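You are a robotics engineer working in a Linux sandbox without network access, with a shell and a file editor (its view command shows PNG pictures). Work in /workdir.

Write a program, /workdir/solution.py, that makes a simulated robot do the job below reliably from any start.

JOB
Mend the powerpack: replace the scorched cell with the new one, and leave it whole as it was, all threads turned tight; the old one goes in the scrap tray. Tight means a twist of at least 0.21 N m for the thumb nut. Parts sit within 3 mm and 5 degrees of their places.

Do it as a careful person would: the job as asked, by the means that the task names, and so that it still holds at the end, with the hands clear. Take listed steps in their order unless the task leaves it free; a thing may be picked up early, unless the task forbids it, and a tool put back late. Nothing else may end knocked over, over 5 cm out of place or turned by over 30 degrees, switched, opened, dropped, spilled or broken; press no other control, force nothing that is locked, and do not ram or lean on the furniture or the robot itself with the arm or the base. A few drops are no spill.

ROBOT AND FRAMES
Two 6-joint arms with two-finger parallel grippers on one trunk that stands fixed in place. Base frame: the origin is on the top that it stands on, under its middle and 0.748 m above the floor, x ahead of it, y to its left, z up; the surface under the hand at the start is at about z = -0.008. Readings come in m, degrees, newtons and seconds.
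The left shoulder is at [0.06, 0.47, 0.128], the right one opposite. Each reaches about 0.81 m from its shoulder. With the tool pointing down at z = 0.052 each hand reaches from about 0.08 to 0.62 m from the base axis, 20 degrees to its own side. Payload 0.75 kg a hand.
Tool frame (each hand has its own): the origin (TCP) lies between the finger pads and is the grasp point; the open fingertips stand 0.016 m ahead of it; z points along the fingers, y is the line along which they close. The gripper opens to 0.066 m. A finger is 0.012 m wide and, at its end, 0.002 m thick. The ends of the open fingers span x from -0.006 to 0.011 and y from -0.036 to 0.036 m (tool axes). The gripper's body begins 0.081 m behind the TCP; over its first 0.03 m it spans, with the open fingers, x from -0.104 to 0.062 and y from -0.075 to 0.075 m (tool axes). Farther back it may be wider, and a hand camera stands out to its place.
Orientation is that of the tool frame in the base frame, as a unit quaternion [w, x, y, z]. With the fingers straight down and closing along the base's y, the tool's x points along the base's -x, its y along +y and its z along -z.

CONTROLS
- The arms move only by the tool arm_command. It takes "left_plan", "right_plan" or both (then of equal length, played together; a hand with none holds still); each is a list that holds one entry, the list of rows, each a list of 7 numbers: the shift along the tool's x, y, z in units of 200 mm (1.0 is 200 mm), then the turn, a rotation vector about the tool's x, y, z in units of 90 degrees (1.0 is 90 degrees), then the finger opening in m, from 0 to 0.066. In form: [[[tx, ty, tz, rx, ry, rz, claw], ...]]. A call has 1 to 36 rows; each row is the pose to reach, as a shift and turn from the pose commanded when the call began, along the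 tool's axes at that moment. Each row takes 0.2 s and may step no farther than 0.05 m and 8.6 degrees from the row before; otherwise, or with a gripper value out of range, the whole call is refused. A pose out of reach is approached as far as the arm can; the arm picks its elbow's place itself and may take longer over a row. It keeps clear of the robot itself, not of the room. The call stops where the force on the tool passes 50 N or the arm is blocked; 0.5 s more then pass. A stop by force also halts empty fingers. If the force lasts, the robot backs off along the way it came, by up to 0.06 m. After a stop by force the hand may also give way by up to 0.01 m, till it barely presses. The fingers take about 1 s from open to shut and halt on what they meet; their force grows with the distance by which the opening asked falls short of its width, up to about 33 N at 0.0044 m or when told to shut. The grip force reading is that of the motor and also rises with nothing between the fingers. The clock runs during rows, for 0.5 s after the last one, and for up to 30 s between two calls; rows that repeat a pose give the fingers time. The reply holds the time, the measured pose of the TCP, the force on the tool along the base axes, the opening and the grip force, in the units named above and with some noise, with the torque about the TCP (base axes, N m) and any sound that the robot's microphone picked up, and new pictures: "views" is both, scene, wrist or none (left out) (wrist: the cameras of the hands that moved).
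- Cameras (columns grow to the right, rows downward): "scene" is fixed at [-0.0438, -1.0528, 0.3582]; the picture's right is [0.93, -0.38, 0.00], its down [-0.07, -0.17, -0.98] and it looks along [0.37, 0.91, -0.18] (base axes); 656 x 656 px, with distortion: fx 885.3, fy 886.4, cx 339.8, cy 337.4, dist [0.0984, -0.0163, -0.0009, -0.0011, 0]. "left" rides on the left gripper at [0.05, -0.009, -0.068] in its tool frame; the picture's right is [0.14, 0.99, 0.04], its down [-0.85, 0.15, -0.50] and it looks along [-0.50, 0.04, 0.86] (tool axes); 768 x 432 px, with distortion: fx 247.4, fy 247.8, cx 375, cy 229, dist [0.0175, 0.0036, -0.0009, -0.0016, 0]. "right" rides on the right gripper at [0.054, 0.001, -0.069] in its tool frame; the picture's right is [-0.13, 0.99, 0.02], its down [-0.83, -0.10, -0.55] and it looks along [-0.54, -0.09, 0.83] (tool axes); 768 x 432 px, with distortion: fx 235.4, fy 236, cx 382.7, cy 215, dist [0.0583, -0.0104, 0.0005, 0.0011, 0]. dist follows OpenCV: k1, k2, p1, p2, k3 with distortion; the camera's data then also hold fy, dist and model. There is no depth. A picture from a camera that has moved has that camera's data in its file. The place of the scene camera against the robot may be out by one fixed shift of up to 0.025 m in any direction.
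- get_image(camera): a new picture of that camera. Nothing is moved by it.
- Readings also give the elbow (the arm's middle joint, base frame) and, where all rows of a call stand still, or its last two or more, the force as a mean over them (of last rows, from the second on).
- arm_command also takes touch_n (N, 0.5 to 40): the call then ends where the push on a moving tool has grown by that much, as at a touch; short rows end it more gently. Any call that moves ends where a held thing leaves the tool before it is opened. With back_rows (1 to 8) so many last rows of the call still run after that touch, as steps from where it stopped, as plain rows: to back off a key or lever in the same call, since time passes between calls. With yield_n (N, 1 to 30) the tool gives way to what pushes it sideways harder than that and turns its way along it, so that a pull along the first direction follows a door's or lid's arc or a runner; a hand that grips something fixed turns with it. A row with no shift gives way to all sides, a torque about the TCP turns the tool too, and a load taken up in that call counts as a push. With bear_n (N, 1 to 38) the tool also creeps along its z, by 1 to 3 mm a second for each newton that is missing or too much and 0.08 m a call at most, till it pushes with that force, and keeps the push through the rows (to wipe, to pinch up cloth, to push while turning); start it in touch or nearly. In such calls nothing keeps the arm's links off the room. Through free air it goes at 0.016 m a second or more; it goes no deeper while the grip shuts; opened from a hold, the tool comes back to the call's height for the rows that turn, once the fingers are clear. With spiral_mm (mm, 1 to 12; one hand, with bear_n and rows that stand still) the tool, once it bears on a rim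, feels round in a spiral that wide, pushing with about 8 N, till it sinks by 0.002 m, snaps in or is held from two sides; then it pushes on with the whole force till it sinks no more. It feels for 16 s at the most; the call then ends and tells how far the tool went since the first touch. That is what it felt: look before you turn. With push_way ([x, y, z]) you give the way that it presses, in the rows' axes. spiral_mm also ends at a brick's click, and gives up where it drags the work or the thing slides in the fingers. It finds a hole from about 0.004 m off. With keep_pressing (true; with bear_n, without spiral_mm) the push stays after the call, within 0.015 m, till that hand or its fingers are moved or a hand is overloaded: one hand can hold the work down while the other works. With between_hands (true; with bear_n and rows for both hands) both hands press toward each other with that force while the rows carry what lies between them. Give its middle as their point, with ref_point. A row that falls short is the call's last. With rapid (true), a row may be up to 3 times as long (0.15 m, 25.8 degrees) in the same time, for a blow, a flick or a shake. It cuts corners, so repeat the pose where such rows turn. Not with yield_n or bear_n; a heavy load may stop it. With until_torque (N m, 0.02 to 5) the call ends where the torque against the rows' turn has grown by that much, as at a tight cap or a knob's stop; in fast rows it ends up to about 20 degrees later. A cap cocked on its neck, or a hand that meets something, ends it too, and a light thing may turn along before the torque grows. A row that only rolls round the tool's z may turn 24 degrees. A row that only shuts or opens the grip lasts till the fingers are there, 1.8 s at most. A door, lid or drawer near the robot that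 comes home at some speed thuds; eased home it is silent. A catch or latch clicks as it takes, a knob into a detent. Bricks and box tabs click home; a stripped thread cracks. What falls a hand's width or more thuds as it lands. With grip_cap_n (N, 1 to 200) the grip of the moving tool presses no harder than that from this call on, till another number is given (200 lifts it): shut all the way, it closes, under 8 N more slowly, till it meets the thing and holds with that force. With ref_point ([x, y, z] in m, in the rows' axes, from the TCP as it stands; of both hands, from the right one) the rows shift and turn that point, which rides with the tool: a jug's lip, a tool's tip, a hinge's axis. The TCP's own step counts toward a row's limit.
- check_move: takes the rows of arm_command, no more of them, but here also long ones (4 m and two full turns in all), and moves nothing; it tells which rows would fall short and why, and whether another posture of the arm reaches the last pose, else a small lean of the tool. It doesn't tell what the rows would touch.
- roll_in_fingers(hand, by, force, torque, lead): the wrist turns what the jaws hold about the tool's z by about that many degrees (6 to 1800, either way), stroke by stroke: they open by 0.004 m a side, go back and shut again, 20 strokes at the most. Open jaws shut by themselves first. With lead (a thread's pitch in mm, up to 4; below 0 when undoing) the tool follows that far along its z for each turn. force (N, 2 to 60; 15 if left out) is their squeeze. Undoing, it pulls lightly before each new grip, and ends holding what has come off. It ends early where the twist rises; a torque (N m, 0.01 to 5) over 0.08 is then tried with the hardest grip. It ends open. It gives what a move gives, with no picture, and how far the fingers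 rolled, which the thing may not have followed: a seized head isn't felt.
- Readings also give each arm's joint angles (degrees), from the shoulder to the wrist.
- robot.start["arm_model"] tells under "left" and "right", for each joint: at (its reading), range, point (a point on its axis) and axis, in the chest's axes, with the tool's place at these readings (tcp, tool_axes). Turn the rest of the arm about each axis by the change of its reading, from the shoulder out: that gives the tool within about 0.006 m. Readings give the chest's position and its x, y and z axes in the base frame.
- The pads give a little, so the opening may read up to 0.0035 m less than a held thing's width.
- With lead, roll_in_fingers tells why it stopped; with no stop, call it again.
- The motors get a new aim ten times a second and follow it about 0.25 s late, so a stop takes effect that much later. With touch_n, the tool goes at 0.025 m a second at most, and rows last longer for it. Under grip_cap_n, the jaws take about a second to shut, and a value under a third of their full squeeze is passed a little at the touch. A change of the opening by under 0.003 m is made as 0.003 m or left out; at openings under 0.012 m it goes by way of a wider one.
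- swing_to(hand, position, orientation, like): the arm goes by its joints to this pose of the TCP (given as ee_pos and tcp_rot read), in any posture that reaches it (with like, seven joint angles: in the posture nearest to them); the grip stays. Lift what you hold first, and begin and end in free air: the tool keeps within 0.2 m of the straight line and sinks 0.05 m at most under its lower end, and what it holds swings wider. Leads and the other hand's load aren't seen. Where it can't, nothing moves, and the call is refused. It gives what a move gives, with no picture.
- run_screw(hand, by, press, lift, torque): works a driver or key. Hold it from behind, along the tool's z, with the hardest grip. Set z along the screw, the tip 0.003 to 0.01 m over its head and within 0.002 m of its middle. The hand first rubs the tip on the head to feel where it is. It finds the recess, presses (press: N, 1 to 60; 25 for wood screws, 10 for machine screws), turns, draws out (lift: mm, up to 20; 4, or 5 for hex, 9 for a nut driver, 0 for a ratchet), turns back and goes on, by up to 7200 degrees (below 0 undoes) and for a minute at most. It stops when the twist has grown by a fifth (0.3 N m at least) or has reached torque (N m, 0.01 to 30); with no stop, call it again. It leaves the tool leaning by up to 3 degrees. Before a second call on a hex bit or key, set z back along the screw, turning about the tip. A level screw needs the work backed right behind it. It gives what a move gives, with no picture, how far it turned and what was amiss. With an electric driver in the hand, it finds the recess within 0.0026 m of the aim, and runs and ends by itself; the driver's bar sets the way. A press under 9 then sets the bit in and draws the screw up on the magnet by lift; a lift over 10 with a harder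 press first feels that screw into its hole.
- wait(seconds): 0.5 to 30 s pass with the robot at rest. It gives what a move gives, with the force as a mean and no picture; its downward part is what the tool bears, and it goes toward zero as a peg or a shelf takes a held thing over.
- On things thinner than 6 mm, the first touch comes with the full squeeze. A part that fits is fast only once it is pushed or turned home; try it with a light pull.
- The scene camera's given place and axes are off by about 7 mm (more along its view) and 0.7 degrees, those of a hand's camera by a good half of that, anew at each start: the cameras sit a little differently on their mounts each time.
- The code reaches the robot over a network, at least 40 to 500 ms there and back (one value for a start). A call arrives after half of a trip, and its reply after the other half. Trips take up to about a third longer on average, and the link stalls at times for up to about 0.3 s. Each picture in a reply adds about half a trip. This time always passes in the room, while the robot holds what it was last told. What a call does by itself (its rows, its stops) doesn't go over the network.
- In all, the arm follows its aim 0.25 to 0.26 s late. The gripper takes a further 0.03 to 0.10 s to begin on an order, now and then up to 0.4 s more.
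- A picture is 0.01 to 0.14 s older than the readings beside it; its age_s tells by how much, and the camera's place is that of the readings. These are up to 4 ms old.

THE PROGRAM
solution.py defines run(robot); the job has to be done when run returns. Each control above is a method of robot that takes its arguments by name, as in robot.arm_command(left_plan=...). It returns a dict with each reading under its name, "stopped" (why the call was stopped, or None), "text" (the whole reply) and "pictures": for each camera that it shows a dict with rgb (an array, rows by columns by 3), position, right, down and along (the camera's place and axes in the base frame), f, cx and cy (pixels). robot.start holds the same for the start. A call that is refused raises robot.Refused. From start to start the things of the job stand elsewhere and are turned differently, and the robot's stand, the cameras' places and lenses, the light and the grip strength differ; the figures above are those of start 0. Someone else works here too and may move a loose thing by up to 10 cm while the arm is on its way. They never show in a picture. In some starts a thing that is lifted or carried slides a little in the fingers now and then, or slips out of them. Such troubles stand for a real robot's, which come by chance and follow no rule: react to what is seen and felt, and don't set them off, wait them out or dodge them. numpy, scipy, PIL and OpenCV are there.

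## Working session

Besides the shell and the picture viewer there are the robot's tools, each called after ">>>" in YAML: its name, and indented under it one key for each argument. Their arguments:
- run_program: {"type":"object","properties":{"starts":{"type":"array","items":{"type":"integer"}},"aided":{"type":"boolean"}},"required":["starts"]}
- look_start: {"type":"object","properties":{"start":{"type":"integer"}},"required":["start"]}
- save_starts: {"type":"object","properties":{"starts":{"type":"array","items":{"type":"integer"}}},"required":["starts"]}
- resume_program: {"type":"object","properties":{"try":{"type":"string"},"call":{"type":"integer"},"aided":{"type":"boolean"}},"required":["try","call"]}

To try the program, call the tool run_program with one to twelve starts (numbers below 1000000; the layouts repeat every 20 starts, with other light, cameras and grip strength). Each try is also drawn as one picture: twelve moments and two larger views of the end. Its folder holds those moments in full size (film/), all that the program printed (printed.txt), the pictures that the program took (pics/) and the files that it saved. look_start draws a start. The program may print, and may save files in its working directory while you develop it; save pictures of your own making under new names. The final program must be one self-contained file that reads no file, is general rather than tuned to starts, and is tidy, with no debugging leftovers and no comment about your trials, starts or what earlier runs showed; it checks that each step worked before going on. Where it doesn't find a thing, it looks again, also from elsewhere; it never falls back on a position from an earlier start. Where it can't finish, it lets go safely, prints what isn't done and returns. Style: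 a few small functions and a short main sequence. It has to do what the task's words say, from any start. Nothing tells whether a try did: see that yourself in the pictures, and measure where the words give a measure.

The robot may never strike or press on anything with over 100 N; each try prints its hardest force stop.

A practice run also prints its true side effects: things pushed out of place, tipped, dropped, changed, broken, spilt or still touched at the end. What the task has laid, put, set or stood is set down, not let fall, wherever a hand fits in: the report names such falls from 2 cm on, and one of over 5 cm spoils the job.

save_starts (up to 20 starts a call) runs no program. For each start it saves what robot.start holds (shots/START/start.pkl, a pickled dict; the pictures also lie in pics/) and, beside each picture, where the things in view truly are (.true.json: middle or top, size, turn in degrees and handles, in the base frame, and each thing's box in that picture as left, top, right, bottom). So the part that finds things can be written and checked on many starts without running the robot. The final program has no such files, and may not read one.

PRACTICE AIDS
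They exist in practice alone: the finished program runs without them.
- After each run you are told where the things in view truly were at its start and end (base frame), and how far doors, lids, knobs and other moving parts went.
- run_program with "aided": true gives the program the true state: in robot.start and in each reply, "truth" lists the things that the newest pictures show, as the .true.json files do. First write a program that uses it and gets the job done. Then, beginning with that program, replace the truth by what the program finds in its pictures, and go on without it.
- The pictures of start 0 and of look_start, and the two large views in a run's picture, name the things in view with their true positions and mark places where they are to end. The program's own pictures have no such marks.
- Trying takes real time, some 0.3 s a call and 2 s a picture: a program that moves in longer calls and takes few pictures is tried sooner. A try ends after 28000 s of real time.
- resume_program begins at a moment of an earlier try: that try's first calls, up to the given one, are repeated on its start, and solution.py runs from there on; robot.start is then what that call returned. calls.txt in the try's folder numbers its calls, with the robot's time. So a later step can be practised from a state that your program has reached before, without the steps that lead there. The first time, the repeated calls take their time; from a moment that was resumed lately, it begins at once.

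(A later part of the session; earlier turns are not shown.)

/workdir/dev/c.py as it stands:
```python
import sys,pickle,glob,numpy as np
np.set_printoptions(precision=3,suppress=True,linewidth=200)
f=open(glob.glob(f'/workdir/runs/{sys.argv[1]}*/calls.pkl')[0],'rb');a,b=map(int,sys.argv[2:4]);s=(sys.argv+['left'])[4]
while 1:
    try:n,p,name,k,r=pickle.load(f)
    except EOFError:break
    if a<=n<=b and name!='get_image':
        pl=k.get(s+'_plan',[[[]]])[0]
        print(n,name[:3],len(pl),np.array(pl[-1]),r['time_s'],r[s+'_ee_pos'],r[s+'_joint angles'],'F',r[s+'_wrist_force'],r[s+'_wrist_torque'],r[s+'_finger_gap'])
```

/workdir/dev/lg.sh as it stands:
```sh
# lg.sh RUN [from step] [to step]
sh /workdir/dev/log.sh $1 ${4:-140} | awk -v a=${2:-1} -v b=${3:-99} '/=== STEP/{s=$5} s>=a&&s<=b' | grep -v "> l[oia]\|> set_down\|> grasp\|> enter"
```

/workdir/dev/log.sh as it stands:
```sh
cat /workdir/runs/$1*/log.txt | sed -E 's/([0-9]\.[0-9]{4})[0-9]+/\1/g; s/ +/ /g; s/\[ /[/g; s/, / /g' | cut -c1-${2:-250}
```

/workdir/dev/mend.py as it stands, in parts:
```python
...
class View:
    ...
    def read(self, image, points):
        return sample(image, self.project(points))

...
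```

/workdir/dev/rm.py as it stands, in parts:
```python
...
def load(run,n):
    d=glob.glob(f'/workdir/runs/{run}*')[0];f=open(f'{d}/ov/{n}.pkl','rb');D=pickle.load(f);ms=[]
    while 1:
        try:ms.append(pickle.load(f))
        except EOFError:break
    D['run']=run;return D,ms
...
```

>>> run_program:
  starts: [156,157,158,159,160,164,166,167]
  aided: true

```text
start 156: the program ran to its end; ended at 1819 s after 678 calls; force stops 0; side effects: none; picture: runs/066_start156/film.png
truly, at the start (base frame, m): powerpack base middle [0.328, 0.003, 0.057], turned -135.0 degrees; pack hood middle [0.328, 0.003, 0.052], turned -135.0 degrees; carrying handle middle [0.328, 0.003, 0.119], turned -135.0 degrees; thumb nut middle [0.391, 0.066, 0.12], turned 166.0 degrees; thumb nut middle [0.265, -0.06, 0.12], turned -171.0 degrees; pack scrap top [0.388, -0.176, -0.005], turned -103.0 degrees; scrap tray middle [0.388, -0.176, 0.006], turned -103.0 degrees; leaflet middle [0.605, -0.048, 0.118], turned -93.0 degrees; mug middle [0.006, -0.263, 0.039], turned -175.0 degrees
truly, at the end (base frame, m): powerpack base middle [0.328, 0.005, 0.057], turned -135.0 degrees; pack hood middle [0.329, 0.005, 0.052], turned -135.0 degrees; carrying handle middle [0.328, 0.006, 0.119], turned -135.0 degrees; thumb nut middle [0.392, 0.067, 0.119], turned 94.0 degrees; thumb nut middle [0.265, -0.058, 0.119], turned 114.0 degrees; scorched cell middle [0.395, -0.176, 0.028], turned 157.0 degrees; pack scrap top [0.39, -0.174, -0.005], turned -103.0 degrees; scrap tray middle [0.39, -0.174, 0.006], turned -103.0 degrees; mug middle [0.006, -0.263, 0.039], turned -175.0 degrees

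start 157: the program ran to its end; ended at 1740 s after 642 calls; force stops 0; side effects: none; picture: runs/066_start157/film.png
truly, at the start (base frame, m): powerpack base middle [0.316, -0.011, 0.06], turned -98.0 degrees; cell middle [0.073, -0.294, 0.025], turned 7.0 degrees; pack hood middle [0.316, -0.011, 0.054], turned -98.0 degrees; carrying handle middle [0.316, -0.011, 0.126], turned -98.0 degrees; thumb nut middle [0.328, 0.083, 0.127], turned 132.0 degrees; thumb nut middle [0.303, -0.104, 0.125], turned -98.0 degrees; pack scrap top [0.177, -0.03, -0.006], turned 123.0 degrees; leaflet middle [0.579, -0.003, 0.121], turned -96.0 degrees; scrap tray middle [0.177, -0.03, 0.005], turned 123.0 degrees; mug middle [-0.016, -0.24, 0.038], turned 174.0 degrees
truly, at the end (base frame, m): powerpack base middle [0.315, -0.01, 0.06], turned -97.0 degrees; pack hood middle [0.315, -0.009, 0.054], turned -97.0 degrees; carrying handle middle [0.315, -0.009, 0.126], turned -97.0 degrees; thumb nut middle [0.327, 0.084, 0.125], turned -112.0 degrees; thumb nut middle [0.303, -0.104, 0.127], turned 82.0 degrees; scorched cell middle [0.176, -0.041, 0.029], turned -76.0 degrees; pack scrap top [0.177, -0.03, -0.006], turned 123.0 degrees
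fit new cell: there is no room for the hand
fit new cell: the cell has moved

start 158: the program ran to its end; ended at 1949 s after 661 calls; force stops 0; side effects: none; picture: runs/066_start158/film.png
truly, at the start (base frame, m): powerpack base middle [0.243, 0.078, 0.062], turned -30.0 degrees; cell middle [0.146, -0.199, 0.03], turned 156.0 degrees; pack hood middle [0.243, 0.078, 0.057], turned -30.0 degrees; carrying handle middle [0.243, 0.078, 0.122], turned -30.0 degrees; thumb nut middle [0.168, 0.121, 0.122], turned -158.0 degrees; thumb nut middle [0.319, 0.035, 0.122], turned -30.0 degrees; pack scrap top [0.422, -0.133, 0.002], turned -58.0 degrees; scrap tray middle [0.422, -0.133, 0.012], turned -58.0 degrees; leaflet middle [0.591, 0.076, 0.134], turned -87.0 degrees; mug middle [0.024, -0.163, 0.046], turned -138.0 degrees
truly, at the end (base frame, m): powerpack base middle [0.24, 0.081, 0.062], turned -30.0 degrees; pack hood middle [0.24, 0.081, 0.057], turned -30.0 degrees; carrying handle middle [0.24, 0.08, 0.122], turned -30.0 degrees; thumb nut middle [0.165, 0.124, 0.122], turned 80.0 degrees; thumb nut middle [0.315, 0.037, 0.122], turned 176.0 degrees; scorched cell middle [0.426, -0.13, 0.034], turned -118.0 degrees; pack scrap top [0.422, -0.133, 0.002], turned -58.0 degrees

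start 159: the program ran to its end; ended at 1819 s after 677 calls; force stops 0; side effects: none; picture: runs/066_start159/film.png
truly, at the start (base frame, m): powerpack base middle [0.405, 0.089, 0.063], turned -129.0 degrees; cell middle [0.295, 0.086, 0.032], turned 145.0 degrees; pack hood middle [0.405, 0.089, 0.058], turned -129.0 degrees; carrying handle middle [0.405, 0.089, 0.123], turned -129.0 degrees; thumb nut middle [0.46, 0.156, 0.125], turned -137.0 degrees; thumb nut middle [0.35, 0.022, 0.124], turned 158.0 degrees; pack scrap top [0.403, -0.188, 0.004], turned -65.0 degrees; scrap tray middle [0.403, -0.188, 0.015], turned -65.0 degrees; leaflet middle [0.624, -0.06, 0.14], turned -94.0 degrees; mug middle [0.095, -0.23, 0.047], turned 149.0 degrees
truly, at the end (base frame, m): powerpack base middle [0.406, 0.089, 0.063], turned -129.0 degrees; pack hood middle [0.406, 0.089, 0.058], turned -129.0 degrees; carrying handle middle [0.406, 0.089, 0.123], turned -129.0 degrees; thumb nut middle [0.461, 0.156, 0.123], turned -64.0 degrees; thumb nut middle [0.352, 0.022, 0.123], turned -130.0 degrees; scorched cell middle [0.406, -0.183, 0.036], turned 83.0 degrees; pack scrap top [0.404, -0.187, 0.004], turned -65.0 degrees; mug middle [0.095, -0.23, 0.047], turned 149.0 degrees; scrap tray middle [0.404, -0.187, 0.015], turned -65.0 degrees
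take off board: stopped in row 6 (left hand): the held thing left the tool; the commanded pose is now the measured one
take off board: the board lies in its seat

start 160: the program ran to its end; ended at 1857 s after 712 calls; force stops 0; side effects: none; picture: runs/066_start160/film.png
truly, at the start (base frame, m): powerpack base middle [0.36, 0.121, 0.056], turned -78.0 degrees; cell middle [0.404, -0.053, 0.024], turned 66.0 degrees; pack hood middle [0.36, 0.121, 0.051], turned -78.0 degrees; carrying handle middle [0.36, 0.121, 0.118], turned -78.0 degrees; thumb nut middle [0.341, 0.207, 0.117], turned -78.0 degrees; thumb nut middle [0.379, 0.035, 0.117], turned -78.0 degrees; pack scrap top [0.503, -0.176, -0.005], turned -84.0 degrees; mug middle [0.134, -0.137, 0.039], turned 141.0 degrees; scrap tray middle [0.503, -0.176, 0.006], turned -84.0 degrees; leaflet middle [0.62, 0.21, 0.118], turned -72.0 degrees
truly, at the end (base frame, m): powerpack base middle [0.36, 0.121, 0.056], turned -78.0 degrees; pack hood middle [0.359, 0.121, 0.051], turned -78.0 degrees; carrying handle middle [0.36, 0.121, 0.118], turned -78.0 degrees; thumb nut middle [0.341, 0.207, 0.117], turned 150.0 degrees; thumb nut middle [0.379, 0.035, 0.117], turned -83.0 degrees; scorched cell middle [0.509, -0.172, 0.028], turned -44.0 degrees; pack scrap top [0.503, -0.176, -0.005], turned -84.0 degrees; mug middle [0.134, -0.137, 0.039], turned 141.0 degrees
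put on handle: the handle has moved

start 164: the program ran to its end; ended at 1825 s after 699 calls; force stops 0; side effects: none; picture: runs/066_start164/film.png
truly, at the start (base frame, m): powerpack base middle [0.278, 0.263, 0.057], turned -46.0 degrees; cell middle [0.297, 0.119, 0.025], turned 135.0 degrees; pack hood middle [0.278, 0.263, 0.051], turned -46.0 degrees; carrying handle middle [0.278, 0.263, 0.117], turned -46.0 degrees; thumb nut middle [0.218, 0.325, 0.117], turned 148.0 degrees; thumb nut middle [0.338, 0.2, 0.116], turned -46.0 degrees; pack scrap top [0.229, -0.027, -0.003], turned 1.0 degrees
truly, at the end (base frame, m): powerpack base middle [0.277, 0.264, 0.057], turned -46.0 degrees; pack hood middle [0.277, 0.265, 0.051], turned -46.0 degrees; carrying handle middle [0.277, 0.264, 0.117], turned -46.0 degrees; thumb nut middle [0.217, 0.326, 0.116], turned 47.0 degrees; thumb nut middle [0.337, 0.202, 0.116], turned 130.0 degrees; scorched cell middle [0.231, -0.035, 0.029], turned -79.0 degrees; pack scrap top [0.229, -0.027, -0.003], turned 1.0 degrees
survey: the right camera does not see the pack
put on nut: the nut has moved

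start 166: the program ran to its end; ended at 1870 s after 743 calls; force stops 0; side effects: none; picture: runs/066_start166/film.png
truly, at the start (base frame, m): powerpack base middle [0.205, 0.097, 0.063], turned -30.0 degrees; cell middle [0.061, -0.053, 0.03], turned 154.0 degrees; pack hood middle [0.205, 0.097, 0.057], turned -30.0 degrees; carrying handle middle [0.205, 0.097, 0.124], turned -30.0 degrees; thumb nut middle [0.128, 0.14, 0.125], turned 70.0 degrees; thumb nut middle [0.282, 0.053, 0.123], turned -30.0 degrees; pack scrap top [0.184, -0.071, 0.001], turned 141.0 degrees; leaflet middle [0.444, 0.046, 0.123], turned -89.0 degrees
truly, at the end (base frame, m): powerpack base middle [0.204, 0.094, 0.063], turned -29.0 degrees; pack hood middle [0.205, 0.094, 0.057], turned -30.0 degrees; carrying handle middle [0.204, 0.094, 0.124], turned -29.0 degrees; thumb nut middle [0.127, 0.137, 0.123], turned -84.0 degrees; thumb nut middle [0.281, 0.05, 0.123], turned 155.0 degrees; scorched cell middle [0.184, -0.074, 0.034], turned -79.0 degrees; pack scrap top [0.185, -0.071, 0.001], turned 141.0 degrees

start 167: the program ran to its end; ended at 1837 s after 739 calls; force stops 0; side effects: none; picture: runs/066_start167/film.png
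truly, at the start (base frame, m): powerpack base middle [0.162, 0.022, 0.061], turned -114.0 degrees; cell middle [0.318, 0.108, 0.029], turned -150.0 degrees; pack hood middle [0.162, 0.022, 0.056], turned -114.0 degrees; carrying handle middle [0.162, 0.022, 0.122], turned -114.0 degrees; thumb nut middle [0.198, 0.101, 0.123], turned -108.0 degrees; thumb nut middle [0.126, -0.058, 0.122], turned 68.0 degrees; pack scrap top [0.324, -0.158, 0.001], turned -97.0 degrees; leaflet middle [0.501, 0.13, 0.122], turned -101.0 degrees; scrap tray middle [0.324, -0.158, 0.011], turned -97.0 degrees; mug middle [-0.049, -0.189, 0.044], turned -112.0 degrees
truly, at the end (base frame, m): powerpack base middle [0.162, 0.022, 0.061], turned -115.0 degrees; pack hood middle [0.161, 0.021, 0.056], turned -115.0 degrees; carrying handle middle [0.161, 0.021, 0.122], turned -115.0 degrees; thumb nut middle [0.198, 0.101, 0.121], turned -158.0 degrees; thumb nut middle [0.125, -0.058, 0.121], turned 52.0 degrees; scorched cell middle [0.33, -0.148, 0.033], turned -108.0 degrees; pack scrap top [0.325, -0.157, 0.001], turned -97.0 degrees; scrap tray middle [0.325, -0.157, 0.011], turned -97.0 degrees; leaflet middle [0.501, 0.13, 0.122], turned -101.0 degrees
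put on board: the board does not come to rest where it should
```

```bash
cd /workdir; python dev/sum.py 066; sh dev/lg.sh 066_start157 16 17 170 | cut -c1-130 | awk '/stroke -18/{n++; if(n%6)next} {print}'
```

```text
## 066_start156
[79 p32] 2 take_off nut t230 tq 0.03
[117 p36] 3 take_off nut t367 LOW{'nut': 0.43} tq 0.06 x-1.7..-1.1 z10.7..11.8 p-0.1..0.1
[253 p60] 9 scrap_old_cell t769 LOW{'old cell': 0.46}
[303 p73] 10 fit_new_cell t896 LOW{'cell': 0.43} x0.4..4.7 z4.6..9.5 p-24.4..0.9
[457 p111] 15 put_on handle t1282 pecks2 wig0
[487 p119] 16 put_on nut t1354 tq 0.09 0.16 0.33 0.48 free-678 max0.09
[573 p127] 17 put_on nut t1559 tq 0.05 0.12 0.27 0.47 free-684 max0.09
[678 p138]  END t1819 cpu285
## 066_start157
[64 p29] 1 bring_pack_into_reach t152 LOW{'pack': 0.61}
[79 p32] 2 take_off nut t222 LOW{'nut': 0.51} tq 0.1
[117 p36] 3 take_off nut t355 tq 0.04
[246 p60] 9 scrap_old_cell t734 LOW{'old cell': 0.48}
[274 p69] 10 fit_new_cell t801 LOW{'cell': 0.0} x2.4..3.1 z5.7..12.8 p-41.0..-0.1 [280 p71] there is no room for the hand [298 p78] the cell has moved seek2
[433 p112] 14 put_on hood t1235 pecks2 wig0
[463 p120] 15 put_on handle t1297 pecks3 wig0
[498 p129] 16 put_on nut t1367 tq 0.04 0.06 0.24 0.42 free-507 max0.12
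[577 p137] 17 put_on nut t1552 tq 0.15 0.25 0.27 0.47 free-78 max0.08
[628 p145] 18 put_pack_back t1694 LOW{'pack': 0.56}
[642 p148]  END t1740 cpu336
## 066_start158
[67 p30] 2 take_off nut t223 tq 0.08 x0.6..0.8 z11.2..11.6 p0.4..0.4
[103 p34] 3 take_off nut t365 tq 0.12
[239 p58] 9 scrap_old_cell t794 LOW{'old cell': 0.49}
[413 p95] 13 put_on board t1274 pecks2 wig0
[513 p117] 16 put_on nut t1540 tq 0.04 0.15 0.35 0.29 free-402 max0.11
[590 p125] 17 put_on nut t1746 tq 0.04 0.04 0.25 0.4 free-406 max0.17
[661 p134]  END t1949 cpu258
## 066_start159
[79 p32] 2 take_off nut t237 tq 0.09 x1.1..1.2 z10.9..11.1 p0.8..0.8
[116 p36] 3 take_off nut t373 tq 0.07 x-0.1..0.0 z5.3..5.4 p0.4..0.5
[189 p48] 6 take_off board t606 LOW{'board': 0.0} [202 p50] stopped in row 6 (left hand): the held thing left the tool; the commanded pose is now the measured one [210 p53] the board lies in its seat seek1
[365 p91] 12 put_on pad t1092 x2.4..2.5 z7.6..12.3 p0.2..0.3
[464 p119] 16 put_on nut t1337 tq 0.04 0.06 0.2 0.42 free-932 max0.11
[560 p127] 17 put_on nut t1543 tq 0.01 0.05 0.25 0.4 free-932 max0.08
[659 p135] 18 put_pack_back t1761 LOW{'pack': 0.61}
[677 p138]  END t1819 cpu309
## 066_start160
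[64 p29] 1 bring_pack_into_reach t157 LOW{'pack': 0.61}
[78 p32] 2 take_off nut t228 tq 0.1 x-0.6..-0.4 z10.7..11.1 p0.3..0.3
[121 p36] 3 take_off nut t373 tq 0.06
[237 p56] 8 take_off bar t714 x2.9..3.0 z5.1..5.2 p0.4..0.5
[253 p60] 9 scrap_old_cell t758 LOW{'old cell': 0.49}
[307 p73] 10 fit_new_cell t894 x0.7..4.4 z4.5..7.6 p-24.2..1.6
[411 p97] 13 put_on board t1143 pecks3 wig0
[481 p113] 15 put_on handle t1303 [495 p117] the handle has moved seek1
[526 p127] 16 put_on nut t1428 tq 0.07 0.12 0.25 0.5 free-631 max0.12
[609 p135] 17 put_on nut t1616 tq 0.06 0.08 0.29 0.39 free-625 max0.1
[712 p146]  END t1856 cpu294
## 066_start164
[0 p0] 0 survey t0 [46 p20] the right camera does not see the pack
[124 p52] 2 take_off nut t352 LOW{'nut': 0.36} tq 0.11
[162 p56] 3 take_off nut t489 tq 0.1
[200 p60] 4 take_off handle t630 LOW{'handle': 0.51}
[289 p80] 9 scrap_old_cell t863 LOW{'old cell': 0.46}
[445 p123] 15 put_on handle t1224 LOW{'handle': 0.53}
[468 p130] 16 put_on nut t1278 tq 0.11 0.14 0.32 0.39 free-821 max0.14 [475 p133] the nut has moved
[589 p145] 17 put_on nut t1562 tq 0.06 0.08 0.26 0.47 free-826 max0.12
[681 p153] 18 put_pack_back t1768 LOW{'pack': 0.6}
[699 p156]  END t1824 cpu362
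## 066_start166
[64 p29] 1 bring_pack_into_reach t156 LOW{'pack': 0.6}
[79 p32] 2 take_off nut t227 tq 0.1
[116 p36] 3 take_off nut t362 tq 0.06
[242 p60] 9 scrap_old_cell t742 LOW{'old cell': 0.47}
[269 p69] 10 fit_new_cell t805 LOW{'cell': 0.33} x3.1..4.1 z5.2..7.6 p-39.3..1.2
[384 p93] 13 put_on board t1096 pecks3 wig0
[482 p116] 16 put_on nut t1318 tq 0.07 0.21 0.33 0.41 free-1141 max0.11
[605 p124] 17 put_on nut t1568 tq 0.06 0.11 0.34 0.43 free-1147 max0.1
[723 p132] 18 put_pack_back t1811 LOW{'pack': 0.56}
[743 p135]  END t1870 cpu314
## 066_start167
[80 p32] 2 take_off nut t226 tq 0.05
[117 p36] 3 take_off nut t355 tq 0.01
[243 p60] 9 scrap_old_cell t725 LOW{'old cell': 0.47}
[375 p93] 13 put_on board t1040 LOW{'board': 0.0} [402 p100] the board does not come to rest where it should
[462 p116] 15 put_on handle t1252 x3.0..3.0 z8.6..16.4 p-0.3..-0.1
[489 p123] 16 put_on nut t1317 tq 0.0 0.12 0.24 0.45 free-1002 max0.08 pecks4 wig0
[609 p134] 17 put_on nut t1556 tq 0.05 0.08 0.2 0.47 free-1002 max0.12
[739 p145]  END t1837 cpu315
[498 p129] === STEP 16 put_on nut t1367 cpu297
[501 p130] match pack 0.85 c0.88 d [-0. 0. 0. 0. 0. -0.] err[-5.3 -0.7 2.3] tilt0 
[503 p131] match nut 0.75 c0.99 d [-0. -0. 0. -0. 0. -0.] err[-3.1 -1.8 3.2] tilt0 
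[505 p132] match nut 0.93 c1.00 d [-0. -0. 0. -0. 0. -0.] err[-2.9 -0.5 2.6] tilt0 
[511 p132] settle [0.3 -0. -0. -0.2 -0.3 -0.1]
[513 p132] dip [0.5 -0.8 0.1 -0.3 -0.5 -0. ] lag-0.17
[514 p132] set_claw gap 0.0278
[516 p133] match nut 0.83 c1.00 d [-0.2 0.2 -0.1 -0.2 0.1 0. ] err[-2.2 -1.3 4.2] tilt9 
[516 p133] check_load x1.6 z8.3 pitch-0.3
[519 p134] match nut 0.77 c1.00 d [-0.1 0.2 0. -0.3 0.1 0. ] err[-3.4 -2.2 3. ] tilt1 
[519 p134] check_load x1.7 z8.2 pitch-0.4
[519 p134] match stud 0.72 c0.00 d [1.5 0.9 -0. -0. 0. 0. ] 
[520 p134] settle [-0.5 0.1 -0. -0.2 -0.1 -0.1]
[521 p134] dip [-0.5 0.3 -8.3 0.7 0.5 -0.1] lag0.20
[522 p135] match nut 0.83 c1.00 d [-0. 0.2 0. -0.2 0.1 0. ] err[-3.9 -2. 2.2] tilt0 
[522 p135] check_load x1.7 z8.2 pitch-0.5
[523 p135] stroke -315 tq 0.04 free 1116 [274.1 206.6 143.1 151.3] gap 0.0278 lag[0.3 -0.4]
[527 p136] match pack 0.77 c0.73 d [-0.1 -0. 0. -0. 0. -0. ] err[-4.8 -1.1 2.5] tilt0 
[530 p137] match nut 0.93 c1.00 d [-0.4 -0.2 4.7 -0. -0. 14.8] err[-3.3 -1.9 2.9] tilt0 
[534 p137] settle [-0. -0.1 -0. -0.7 -0.3 0.3]
[536 p137] dip [0. -0.4 -0.3 -0.8 -0.3 0.2] lag0.13
[537 p137] set_claw gap 0.0278
[538 p137] stroke -1116 tq 0.05 free 801 [273.4 206.3 139.4 151.6] gap 0.0278 lag[-0.9 -0.4]
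[540 p137] stroke -801 tq 0.04 free 486 [273.2 207.5 139.2 151.6] gap 0.0278 lag[-1.3 -0.3]
[542 p137] stroke -486 tq 0.08 free 171 [272.9 207.3 138.8 151.9] gap 0.0278 lag[-1.5 -0.5]
[544 p137] stroke -171 tq 0.04 free 0 [273.1 206.9 138.8 -63.8] gap 0.0278 lag[-1.4 -0.5]
[550 p137] stroke -18 tq 0.09 free -108 [272.3 207.2 138.7 -172.2] gap 0.0278 lag[-1.5 -0.3]
[557 p137] stroke -18 tq 0.07 free -216 [272.6 207.8 138.7 35. ] gap 0.0278 lag[-1.4 -0.4]
[563 p137] stroke -18 tq 0.09 free -324 [272.6 207.9 138.4 -73. ] gap 0.0278 lag[-1.5 -0.4]
[569 p137] stroke -18 tq 0.09 free -432 [272.8 208.4 138.3 179.1] gap 0.0278 lag[-1.5 -0.4]
[576 p137] stroke -12 tq 0.42 free -507 [272.9 208. 138.2 59.7] gap 0.0278 lag[-0.8 -1.2]
[577 p137] === STEP 17 put_on nut t1552 cpu309
[580 p138] match pack 0.76 c0.72 d [0. -0. -0. -0. -0. 0.] err[-4.2 -1.2 1.9] tilt0 
[582 p139] match nut 0.88 c0.95 d [-0. 0. -0.1 0. 0. 0. ] err[-2.9 -2.2 2.8] tilt0 
[585 p140] match nut 0.93 c1.00 d [0. 0. 0. 0. -0. 0.] err[-2.7 -1.5 2.5] tilt0 
[587 p140] settle [-0.3 -0. -0. -0.3 -0.2 0. ]
[589 p140] dip [1. 0.5 0.3 -0.1 -0.5 0.2] lag-0.19
[590 p140] set_claw gap 0.0278
[592 p141] match nut 0.82 c1.00 d [0.1 0.2 -0.2 -0.2 0.1 -0. ] err[-2. -1.1 3.9] tilt6 
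[592 p141] check_load x0.4 z8.6 pitch-0.1
[595 p142] match nut 0.77 c1.00 d [-0.1 0.2 0.1 -0.1 0.2 -0. ] err[-4.4 -2.1 2.7] tilt1 
[595 p142] check_load x0.5 z8.5 pitch-0.4
[595 p142] match stud 0.73 c0.00 d [0.8 -0.6 -0. 0. 0. 0. ] 
[597 p142] settle [-0.5 -0. 0. -0.5 -0.2 -0. ]
[598 p142] dip [-0.2 0. -8. 0.2 0.1 0. ] lag0.28
[599 p143] match nut 0.80 c1.00 d [-0. 0.2 0.1 -0.1 0.3 -0. ] err[-5. -1.8 2.6] tilt0 
[599 p143] check_load x0.5 z8.4 pitch-0.7
[600 p143] stroke -315 tq 0.05 free 1116 [298.3 20.4 143.6 140. ] gap 0.0278 lag[0.2 -0.3]
[604 p144] match pack 0.75 c0.76 d [-0.1 -0.1 0. -0. 0. 0. ] err[-5.2 -1.1 1.7] tilt0 
[607 p145] match nut 0.79 c1.00 d [-0.6 0.7 5.4 0.1 -0.1 14.9] err[-4.8 -1.8 3.4] tilt0 
[609 p145] settle [-0. 0.1 0. -0.6 -0.3 -0. ]
[612 p145] dip [-0.9 0.5 -3.2 -0.3 -0. -0. ] lag-0.10
[613 p145] set_claw gap 0.0278
[614 p145] stroke -1116 tq 0.06 free 800 [296.3 21.2 135.7 140.3] gap 0.0278 lag[-1.4 -0.4]
[616 p145] stroke -800 tq 0.07 free 485 [295.5 22.6 135. 139.9] gap 0.0278 lag[-1.9 -0.2]
[618 p145] stroke -485 tq 0.05 free 170 [295.9 22.6 133.8 140.2] gap 0.0278 lag[-2.3 -0.4]
[620 p145] stroke -170 tq 0.06 free 0 [294. 21.4 133.9 -75.3] gap 0.0278 lag[-2.3 -0.4]
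[622 p145] stroke -18 tq 0.15 free -36 [294.2 21.5 133.9 -111. ] gap 0.0278 lag[-2.2 -0.7]
[625 p145] stroke -12 tq 0.27 free -66 [292.9 21.9 133.2 -140.9] gap 0.0278 lag[-1.4 -0.9]
[627 p145] stroke -12 tq 0.47 free -78 [292.6 22.6 133. -152.5] gap 0.0278 lag[-1.2 -1.2]
```

```bash
cd /workdir/dev; python c.py 066_start157 608 628 | cut -c1-200; cat > t_height.py <<'E'
import glob,re,pickle,sys,numpy as np,mend
for d in sorted(sum((glob.glob(f'/workdir/runs/{p}*') for p in sys.argv[1:]),[])):
    try:T=open(d+'/log.txt').read();B=pickle.load(open(sorted(glob.glob(d+'/state1[67].pkl'))[0],'rb'))[2]
    except Exception as e: continue
    s=B.pack.size;nom=(B.table*1e3+(117+10.5)*s+8);o=[]
    for S in T.split('=== STEP')[1:]:
        k=int(S.split()[0])
        if k not in(2,3,16,17):continue
        S=S.split('set_claw gap')[-1]
        z=[float(m[1])-nom for m in re.findall(r'stroke \S+ tq \S+ free (\S+) \[ *\S+ +\S+ +(\S+)',S)]
        f=re.findall(r'free (\S+)',S)
        if z:o.append(f'{k}: {z[0]:5.1f}>{z[-1]:5.1f}'+f' {f[-1]:>6}'*(k>3))
    print(d[14:].ljust(13),f'{s:.2f}',' | '.join(o))
E
python t_height.py 05 06
```

```text
608 arm 8 [ 0.011 -0.001  0.089 -0.011 -0.022 -0.165  0.038] 1645.3 [0.2992, 0.0235, 0.1822] [62.0, 26.6, 0.0, 61.2, -0.5, 86.7, 158.6] F [-3.8, 7.5, -1.0] [0.18, 0.05, -0.02] 0.039
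609 arm 10 [-0.008 -0.003 -0.042  0.005  0.014 -0.001  0.038] 1647.8 [0.2998, 0.0224, 0.1794] [62.0, 26.6, 0.0, 61.7, -0.5, 85.8, 158.6] F [5.1, -7.8, 3.0] [0.01, -0.01, 0.02] 0.039
610 arm 15 [-0.008  0.005  0.223 -0.02  -0.052  0.     0.038] 1651.4 [0.3002, 0.0207, 0.1476] [62.0, 30.1, 0.0, 61.9, -0.4, 85.9, 158.6] F [-4.4, 9.3, -2.5] [-0.19, -0.08, 0.0] 0.039
611 arm 4 [ 0.     0.     0.035 -0.003 -0.008  0.     0.038] 1652.7 [0.3003, 0.0208, 0.1425] [62.0, 30.7, 0.0, 61.9, -0.4, 85.9, 158.6] F [-1.8, 2.1, 2.1] [0.12, 0.05, 0.01] 0.039
612 arm 3 [ 0.     0.     0.009 -0.001 -0.002  0.     0.038] 1653.9 [0.3001, 0.0206, 0.1375] [62.0, 31.2, 0.0, 61.9, -0.4, 85.9, 158.6] F [-6.3, 10.9, -2.8] [-0.21, -0.09, -0.01] 0.039
613 arm 3 [-0.004  0.004 -0.042  0.004  0.012  0.     0.   ] 1655.4 [0.3011, 0.0201, 0.137] [62.0, 31.2, 0.0, 62.0, -0.5, 85.5, 158.6] F [6.5, -13.8, 7.5] [0.23, 0.04, 0.0] 0.0278
614 arm 16 [-0.    -0.    -0.    -0.     0.    -0.488  0.   ] 1659.2 [0.2992, 0.0201, 0.136] [62.1, 31.2, 0.0, 62.2, -0.2, 85.6, -157.0] F [3.6, -7.4, 2.5] [-0.14, 0.13, 0.06] 0.0278
615 arm 19 [ 0.    -0.    -0.001 -0.     0.     0.5    0.   ] 1664.5 [0.2996, 0.0209, 0.1363] [62.1, 31.2, 0.0, 62.2, -0.4, 85.7, 157.4] F [4.2, -5.9, 1.6] [0.15, 0.14, -0.01] 0.0278
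616 arm 16 [-0.    -0.    -0.024 -0.     0.006 -0.5    0.   ] 1668.2 [0.2984, 0.0215, 0.1353] [62.1, 31.2, 0.0, 62.4, -0.4, 85.7, -157.3] F [8.0, -12.6, 4.4] [0.45, 0.28, 0.07] 0.0278
617 arm 19 [-0.     0.     0.022  0.    -0.006  0.5    0.   ] 1673.1 [0.2992, 0.0212, 0.1346] [62.1, 31.2, 0.0, 62.5, -0.5, 85.4, 157.4] F [1.5, -2.7, 0.1] [-0.15, -0.02, -0.09] 0.0278
618 arm 16 [-0.    -0.    -0.035 -0.     0.009 -0.5    0.   ] 1676.8 [0.2988, 0.0214, 0.1341] [62.1, 31.2, 0.0, 62.6, -0.5, 85.4, -157.1] F [1.2, -3.0, -7.6] [-0.24, -0.14, 0.05] 0.0278
619 arm 19 [-0.     0.     0.036  0.    -0.009  0.5    0.   ] 1682.0 [0.2988, 0.0221, 0.1339] [62.1, 31.2, 0.0, 62.7, -0.4, 85.5, 157.2] F [-4.1, 6.0, -0.4] [-0.18, -0.27, -0.03] 0.0278
620 arm 10 [-0.    -0.    -0.036  0.013 -0.004  1.892  0.   ] 1684.5 [0.2969, 0.0203, 0.1342] [62.3, 31.2, 0.0, 62.6, -0.3, 85.5, -12.4] F [2.3, -7.2, -1.2] [0.06, -0.15, 0.06] 0.0278
621 arm 3 [-0.  -0.   0.   0.   0.   0.2  0. ] 1685.7 [0.2969, 0.0203, 0.1342] [62.3, 31.2, 0.0, 62.6, -0.3, 85.5, -30.5] F [-3.0, 3.4, -5.7] [-0.35, -0.18, 0.08] 0.0278
622 arm 3 [-0.  -0.   0.   0.   0.   0.2  0. ] 1686.8 [0.2971, 0.0204, 0.1342] [62.3, 31.2, 0.0, 62.6, -0.3, 85.5, -48.0] F [2.0, -6.1, -3.4] [-0.28, -0.13, 0.15] 0.0278
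623 arm 3 [-0.  -0.   0.   0.   0.   0.2  0. ] 1688.0 [0.2968, 0.0203, 0.1342] [62.3, 31.2, 0.0, 62.6, -0.2, 85.5, -65.3] F [0.9, -3.9, -2.8] [-0.42, -0.09, 0.25] 0.0278
624 arm 4 [ 0.017 -0.044  0.225  0.063  0.019  0.134  0.   ] 1689.3 [0.2958, 0.0205, 0.1331] [62.4, 31.2, 0.0, 62.9, -0.2, 85.4, -77.5] F [3.2, -13.3, 25.7] [0.05, -0.53, 0.27] 0.0278
625 arm 2 [-0.004  0.027 -0.193 -0.056 -0.011 -0.     0.   ] 1690.3 [0.2958, 0.0208, 0.1335] [62.4, 31.1, 0.0, 62.8, -0.2, 85.5, -77.9] F [-5.4, 7.7, -5.1] [-0.21, 0.07, 0.21] 0.0278
626 arm 4 [ 0.007 -0.043  0.186  0.056  0.005  0.134  0.   ] 1691.7 [0.2956, 0.0209, 0.1331] [62.4, 31.0, 0.0, 63.2, -0.2, 85.1, -88.5] F [5.0, -16.9, 26.8] [0.8, 0.08, 0.47] 0.0278
627 arm 2 [ 0.002  0.027 -0.192 -0.057  0.001 -0.     0.   ] 1692.6 [0.2955, 0.0215, 0.1333] [62.4, 30.9, 0.0, 63.2, -0.2, 85.2, -89.6] F [-4.9, 5.4, -4.9] [-0.36, -0.02, 0.24] 0.0278
628 arm 3 [-0.019 -0.014  0.026  0.005 -0.003 -0.01   0.039] 1694.0 [0.2951, 0.0224, 0.1332] [62.4, 30.7, 0.0, 63.6, -0.2, 85.0, -89.7] F [5.6, -10.8, 5.7] [0.14, 0.11, 0.01] 0.0385
050_start52   1.06 17:   1.1>  0.5   -364
051_start62   1.02 2:  -0.6>  6.3 | 3:   1.2>  6.5 | 16:   1.9>  1.0   -580 | 17:   0.3>  0.0   -575
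051_start65   1.04 2:   0.3>  5.4 | 3:   1.9>  7.7 | 16:   0.7>  0.2   -593 | 17:   1.4>  0.6   -602
055_start63   1.04 2:   1.9>  8.3 | 3:   1.2>  7.5 | 16:   1.5>  0.1   -342 | 17:   0.3> -0.6   -345
055_start66   1.01 2:  -0.2>  6.7 | 3:   1.7>  7.6 | 16:   0.9>  0.5   -673 | 17:  -1.0> -1.4   -674
055_start68   1.07 2:   1.9>  9.6 | 3:   0.0>  5.3 | 16:   1.4>  0.4    -85 | 17:   1.4>  2.0    -77
055_start72   1.06 2:   0.4>  6.9 | 3:   1.5>  7.9 | 16:  -0.5> -1.7   -767 | 17:   0.9> -0.1   -351
055_start77   1.08 2:   0.6>  7.2 | 3:   2.2>  7.4 | 16:   1.0>  0.4    -35 | 17:   2.3>  2.4    -40
056_start61   1.03 2:   3.6> 11.3 | 3:   1.7>  7.7 | 16:   0.5> -0.2  -1100 | 17:   0.9>  0.7  -1109
056_start69   1.01 2:   2.7>  8.8 | 3:   1.5>  9.8 | 16:   2.4>  2.8   -804 | 17:   0.2> -0.4   -810
056_start71   0.96 2:   2.2>  8.3 | 3:   1.8>  7.2 | 16:   1.8>  1.4   -948 | 17:  -1.0> -1.4   -960
056_start74   0.99 2:  -0.1>  4.7 | 3:  -0.5>  4.8 | 16:  -1.8> -2.3   -567 | 17:   1.8>  1.7   -574
056_start78   0.99 2:   0.8>  7.0 | 3:   1.5>  7.0 | 16:   0.5> -0.6   -402 | 17:   0.5> -0.2   -406
059_start84   0.99 2:   2.3>  8.1 | 3:   2.2>  7.5 | 16:   0.8>  0.9   -832 | 17:   1.6>  0.7   -821
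059_start95   0.96 2:  -0.7>  4.2 | 3:   2.0>  8.3 | 16:   0.7> -0.7   -993 | 17:   1.1>  1.1   -999
059_start99   0.98 2:   1.5>  8.6 | 3:   1.2>  6.5 | 16:   0.7> -0.1   -932 | 17:  -1.3> -2.1   -938
062_start101  1.04 2:  -0.0>  8.0 | 3:   2.3>  8.7 | 16:   1.3>  1.3  -1115 | 17:  -0.1> -0.4  -1127
062_start102  1.02 2:  -0.3>  6.5 | 3:   1.9>  7.7 | 16:   1.1> -0.4  -1053 | 17:  -1.5> -3.1  -1071
062_start114  0.99 2:   1.8>  9.0 | 3:   1.3>  7.5 | 16:   1.0> -0.1   -578 | 17:  -0.3> -1.5   -591
062_start117  1.08 2:   1.6>  8.9 | 3:   1.3>  5.3 | 16:   0.6> -0.6   -514
063_start120  1.00 2:   1.5>  5.9 | 3:   2.0>  7.5 | 16:   1.7>  0.6   -630 | 17:   0.8> -0.4   -631
063_start124  0.98 2:   0.7>  7.1 | 3:   1.1>  6.0 | 16:   2.0>  1.5   -822 | 17:   2.6>  2.6   -820
063_start126  1.01 2:  -1.5>  5.4 | 3:   0.6>  6.5 | 16:   0.4> -0.3  -1148 | 17:   1.3>  1.0  -1147
063_start127  0.99 2:  -0.6>  6.7 | 3:   2.2>  7.5 | 16:  -0.3> -1.1  -1002 | 17:   1.0> -0.6  -1008
063_start129  1.01 2:   2.0>  7.0 | 3:  -0.1>  7.9 | 16:   2.1>  1.7   -811 | 17:   2.2>  2.3   -812
063_start130  1.08 2:   2.6>  9.7 | 3:   1.7>  9.0 | 16:   1.9>  0.7   -895 | 17:   2.3>  1.7   -896
063_start132  1.06 2:   1.5>  7.6 | 3:   2.2>  8.2 | 16:   1.4>  0.1   -824 | 17:  -0.4> -1.3   -823
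063_start133  0.95 2:   1.5>  6.6 | 3:   1.0>  7.2 | 16:   1.6>  1.1   -741 | 17:   1.9>  1.3   -740
064_start141  1.03 2:  -0.2>  7.0 | 3:   1.7>  7.3 | 16:   1.6>  0.8  -1107 | 17:  -0.9> -1.3  -1114
064_start142  1.02 2:   1.2>  8.3 | 3:   1.3>  7.8 | 16:   1.3>  0.4  -1052 | 17:   0.9>  0.1  -1053
064_start143  1.04 2:   2.3>  8.2 | 3:   1.3>  8.0 | 16:   0.9> -0.1   -816 | 17:  -0.3> -0.8   -817
064_start145  1.04 2:   1.8>  8.4 | 3:   0.2>  7.1 | 16:   0.5> -0.3  -1072 | 17:   0.7> -0.0  -1072
064_start148  1.07 2:   2.5>  9.8 | 3:   2.0>  7.3 | 16:   1.9>  1.2   -548 | 17:  -1.8> -1.3   -556
064_start151  0.95 2:   1.0>  7.3 | 3:   2.2>  7.1 | 16:   2.1>  0.5   -946 | 17:   2.3>  1.7   -948
064_start154  0.99 2:   0.0>  8.7 | 3:   1.7>  8.5 | 16:   0.1>  0.0   -580 | 17:  -1.0> -1.4  -1215
065_start155  0.96 
066_start156  1.01 2:   1.9>  8.1 | 3:   2.6>  9.7 | 16:   0.4>  0.2   -678 | 17:  -0.5> -0.2   -684
066_start157  1.08 2:   1.0> 10.8 | 3:   2.6>  8.1 | 16:   1.0> -0.2   -507 | 17:  -2.7> -5.4    -78
066_start158  0.99 2:   2.2>  9.1 | 3:   1.7>  5.8 | 16:   1.1> -0.6   -402 | 17:  -0.0> -0.7   -406
066_start159  0.98 2:   2.6>  9.3 | 3:  -0.7>  4.4 | 16:   2.1>  1.6   -932 | 17:   2.7>  3.2   -932
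066_start160  1.00 2:   2.5>  9.4 | 3:   2.1>  7.8 | 16:   1.6>  0.5   -631 | 17:   1.3>  1.3   -625
066_start164  0.99 2:  -1.1>  4.8 | 3:   2.7>  8.0 | 16:   1.2>  0.5   -821 | 17:   3.5>  2.4   -826
066_start166  1.01 2:   0.7>  5.7 | 3:   1.9>  7.8 | 16:   1.4> -0.0  -1141 | 17:   1.0> -0.5  -1147
066_start167  0.99 2:   2.2>  9.1 | 3:   2.4>  7.3 | 16:   0.4> -1.0  -1002 | 17:   1.2>  1.4  -1002
```

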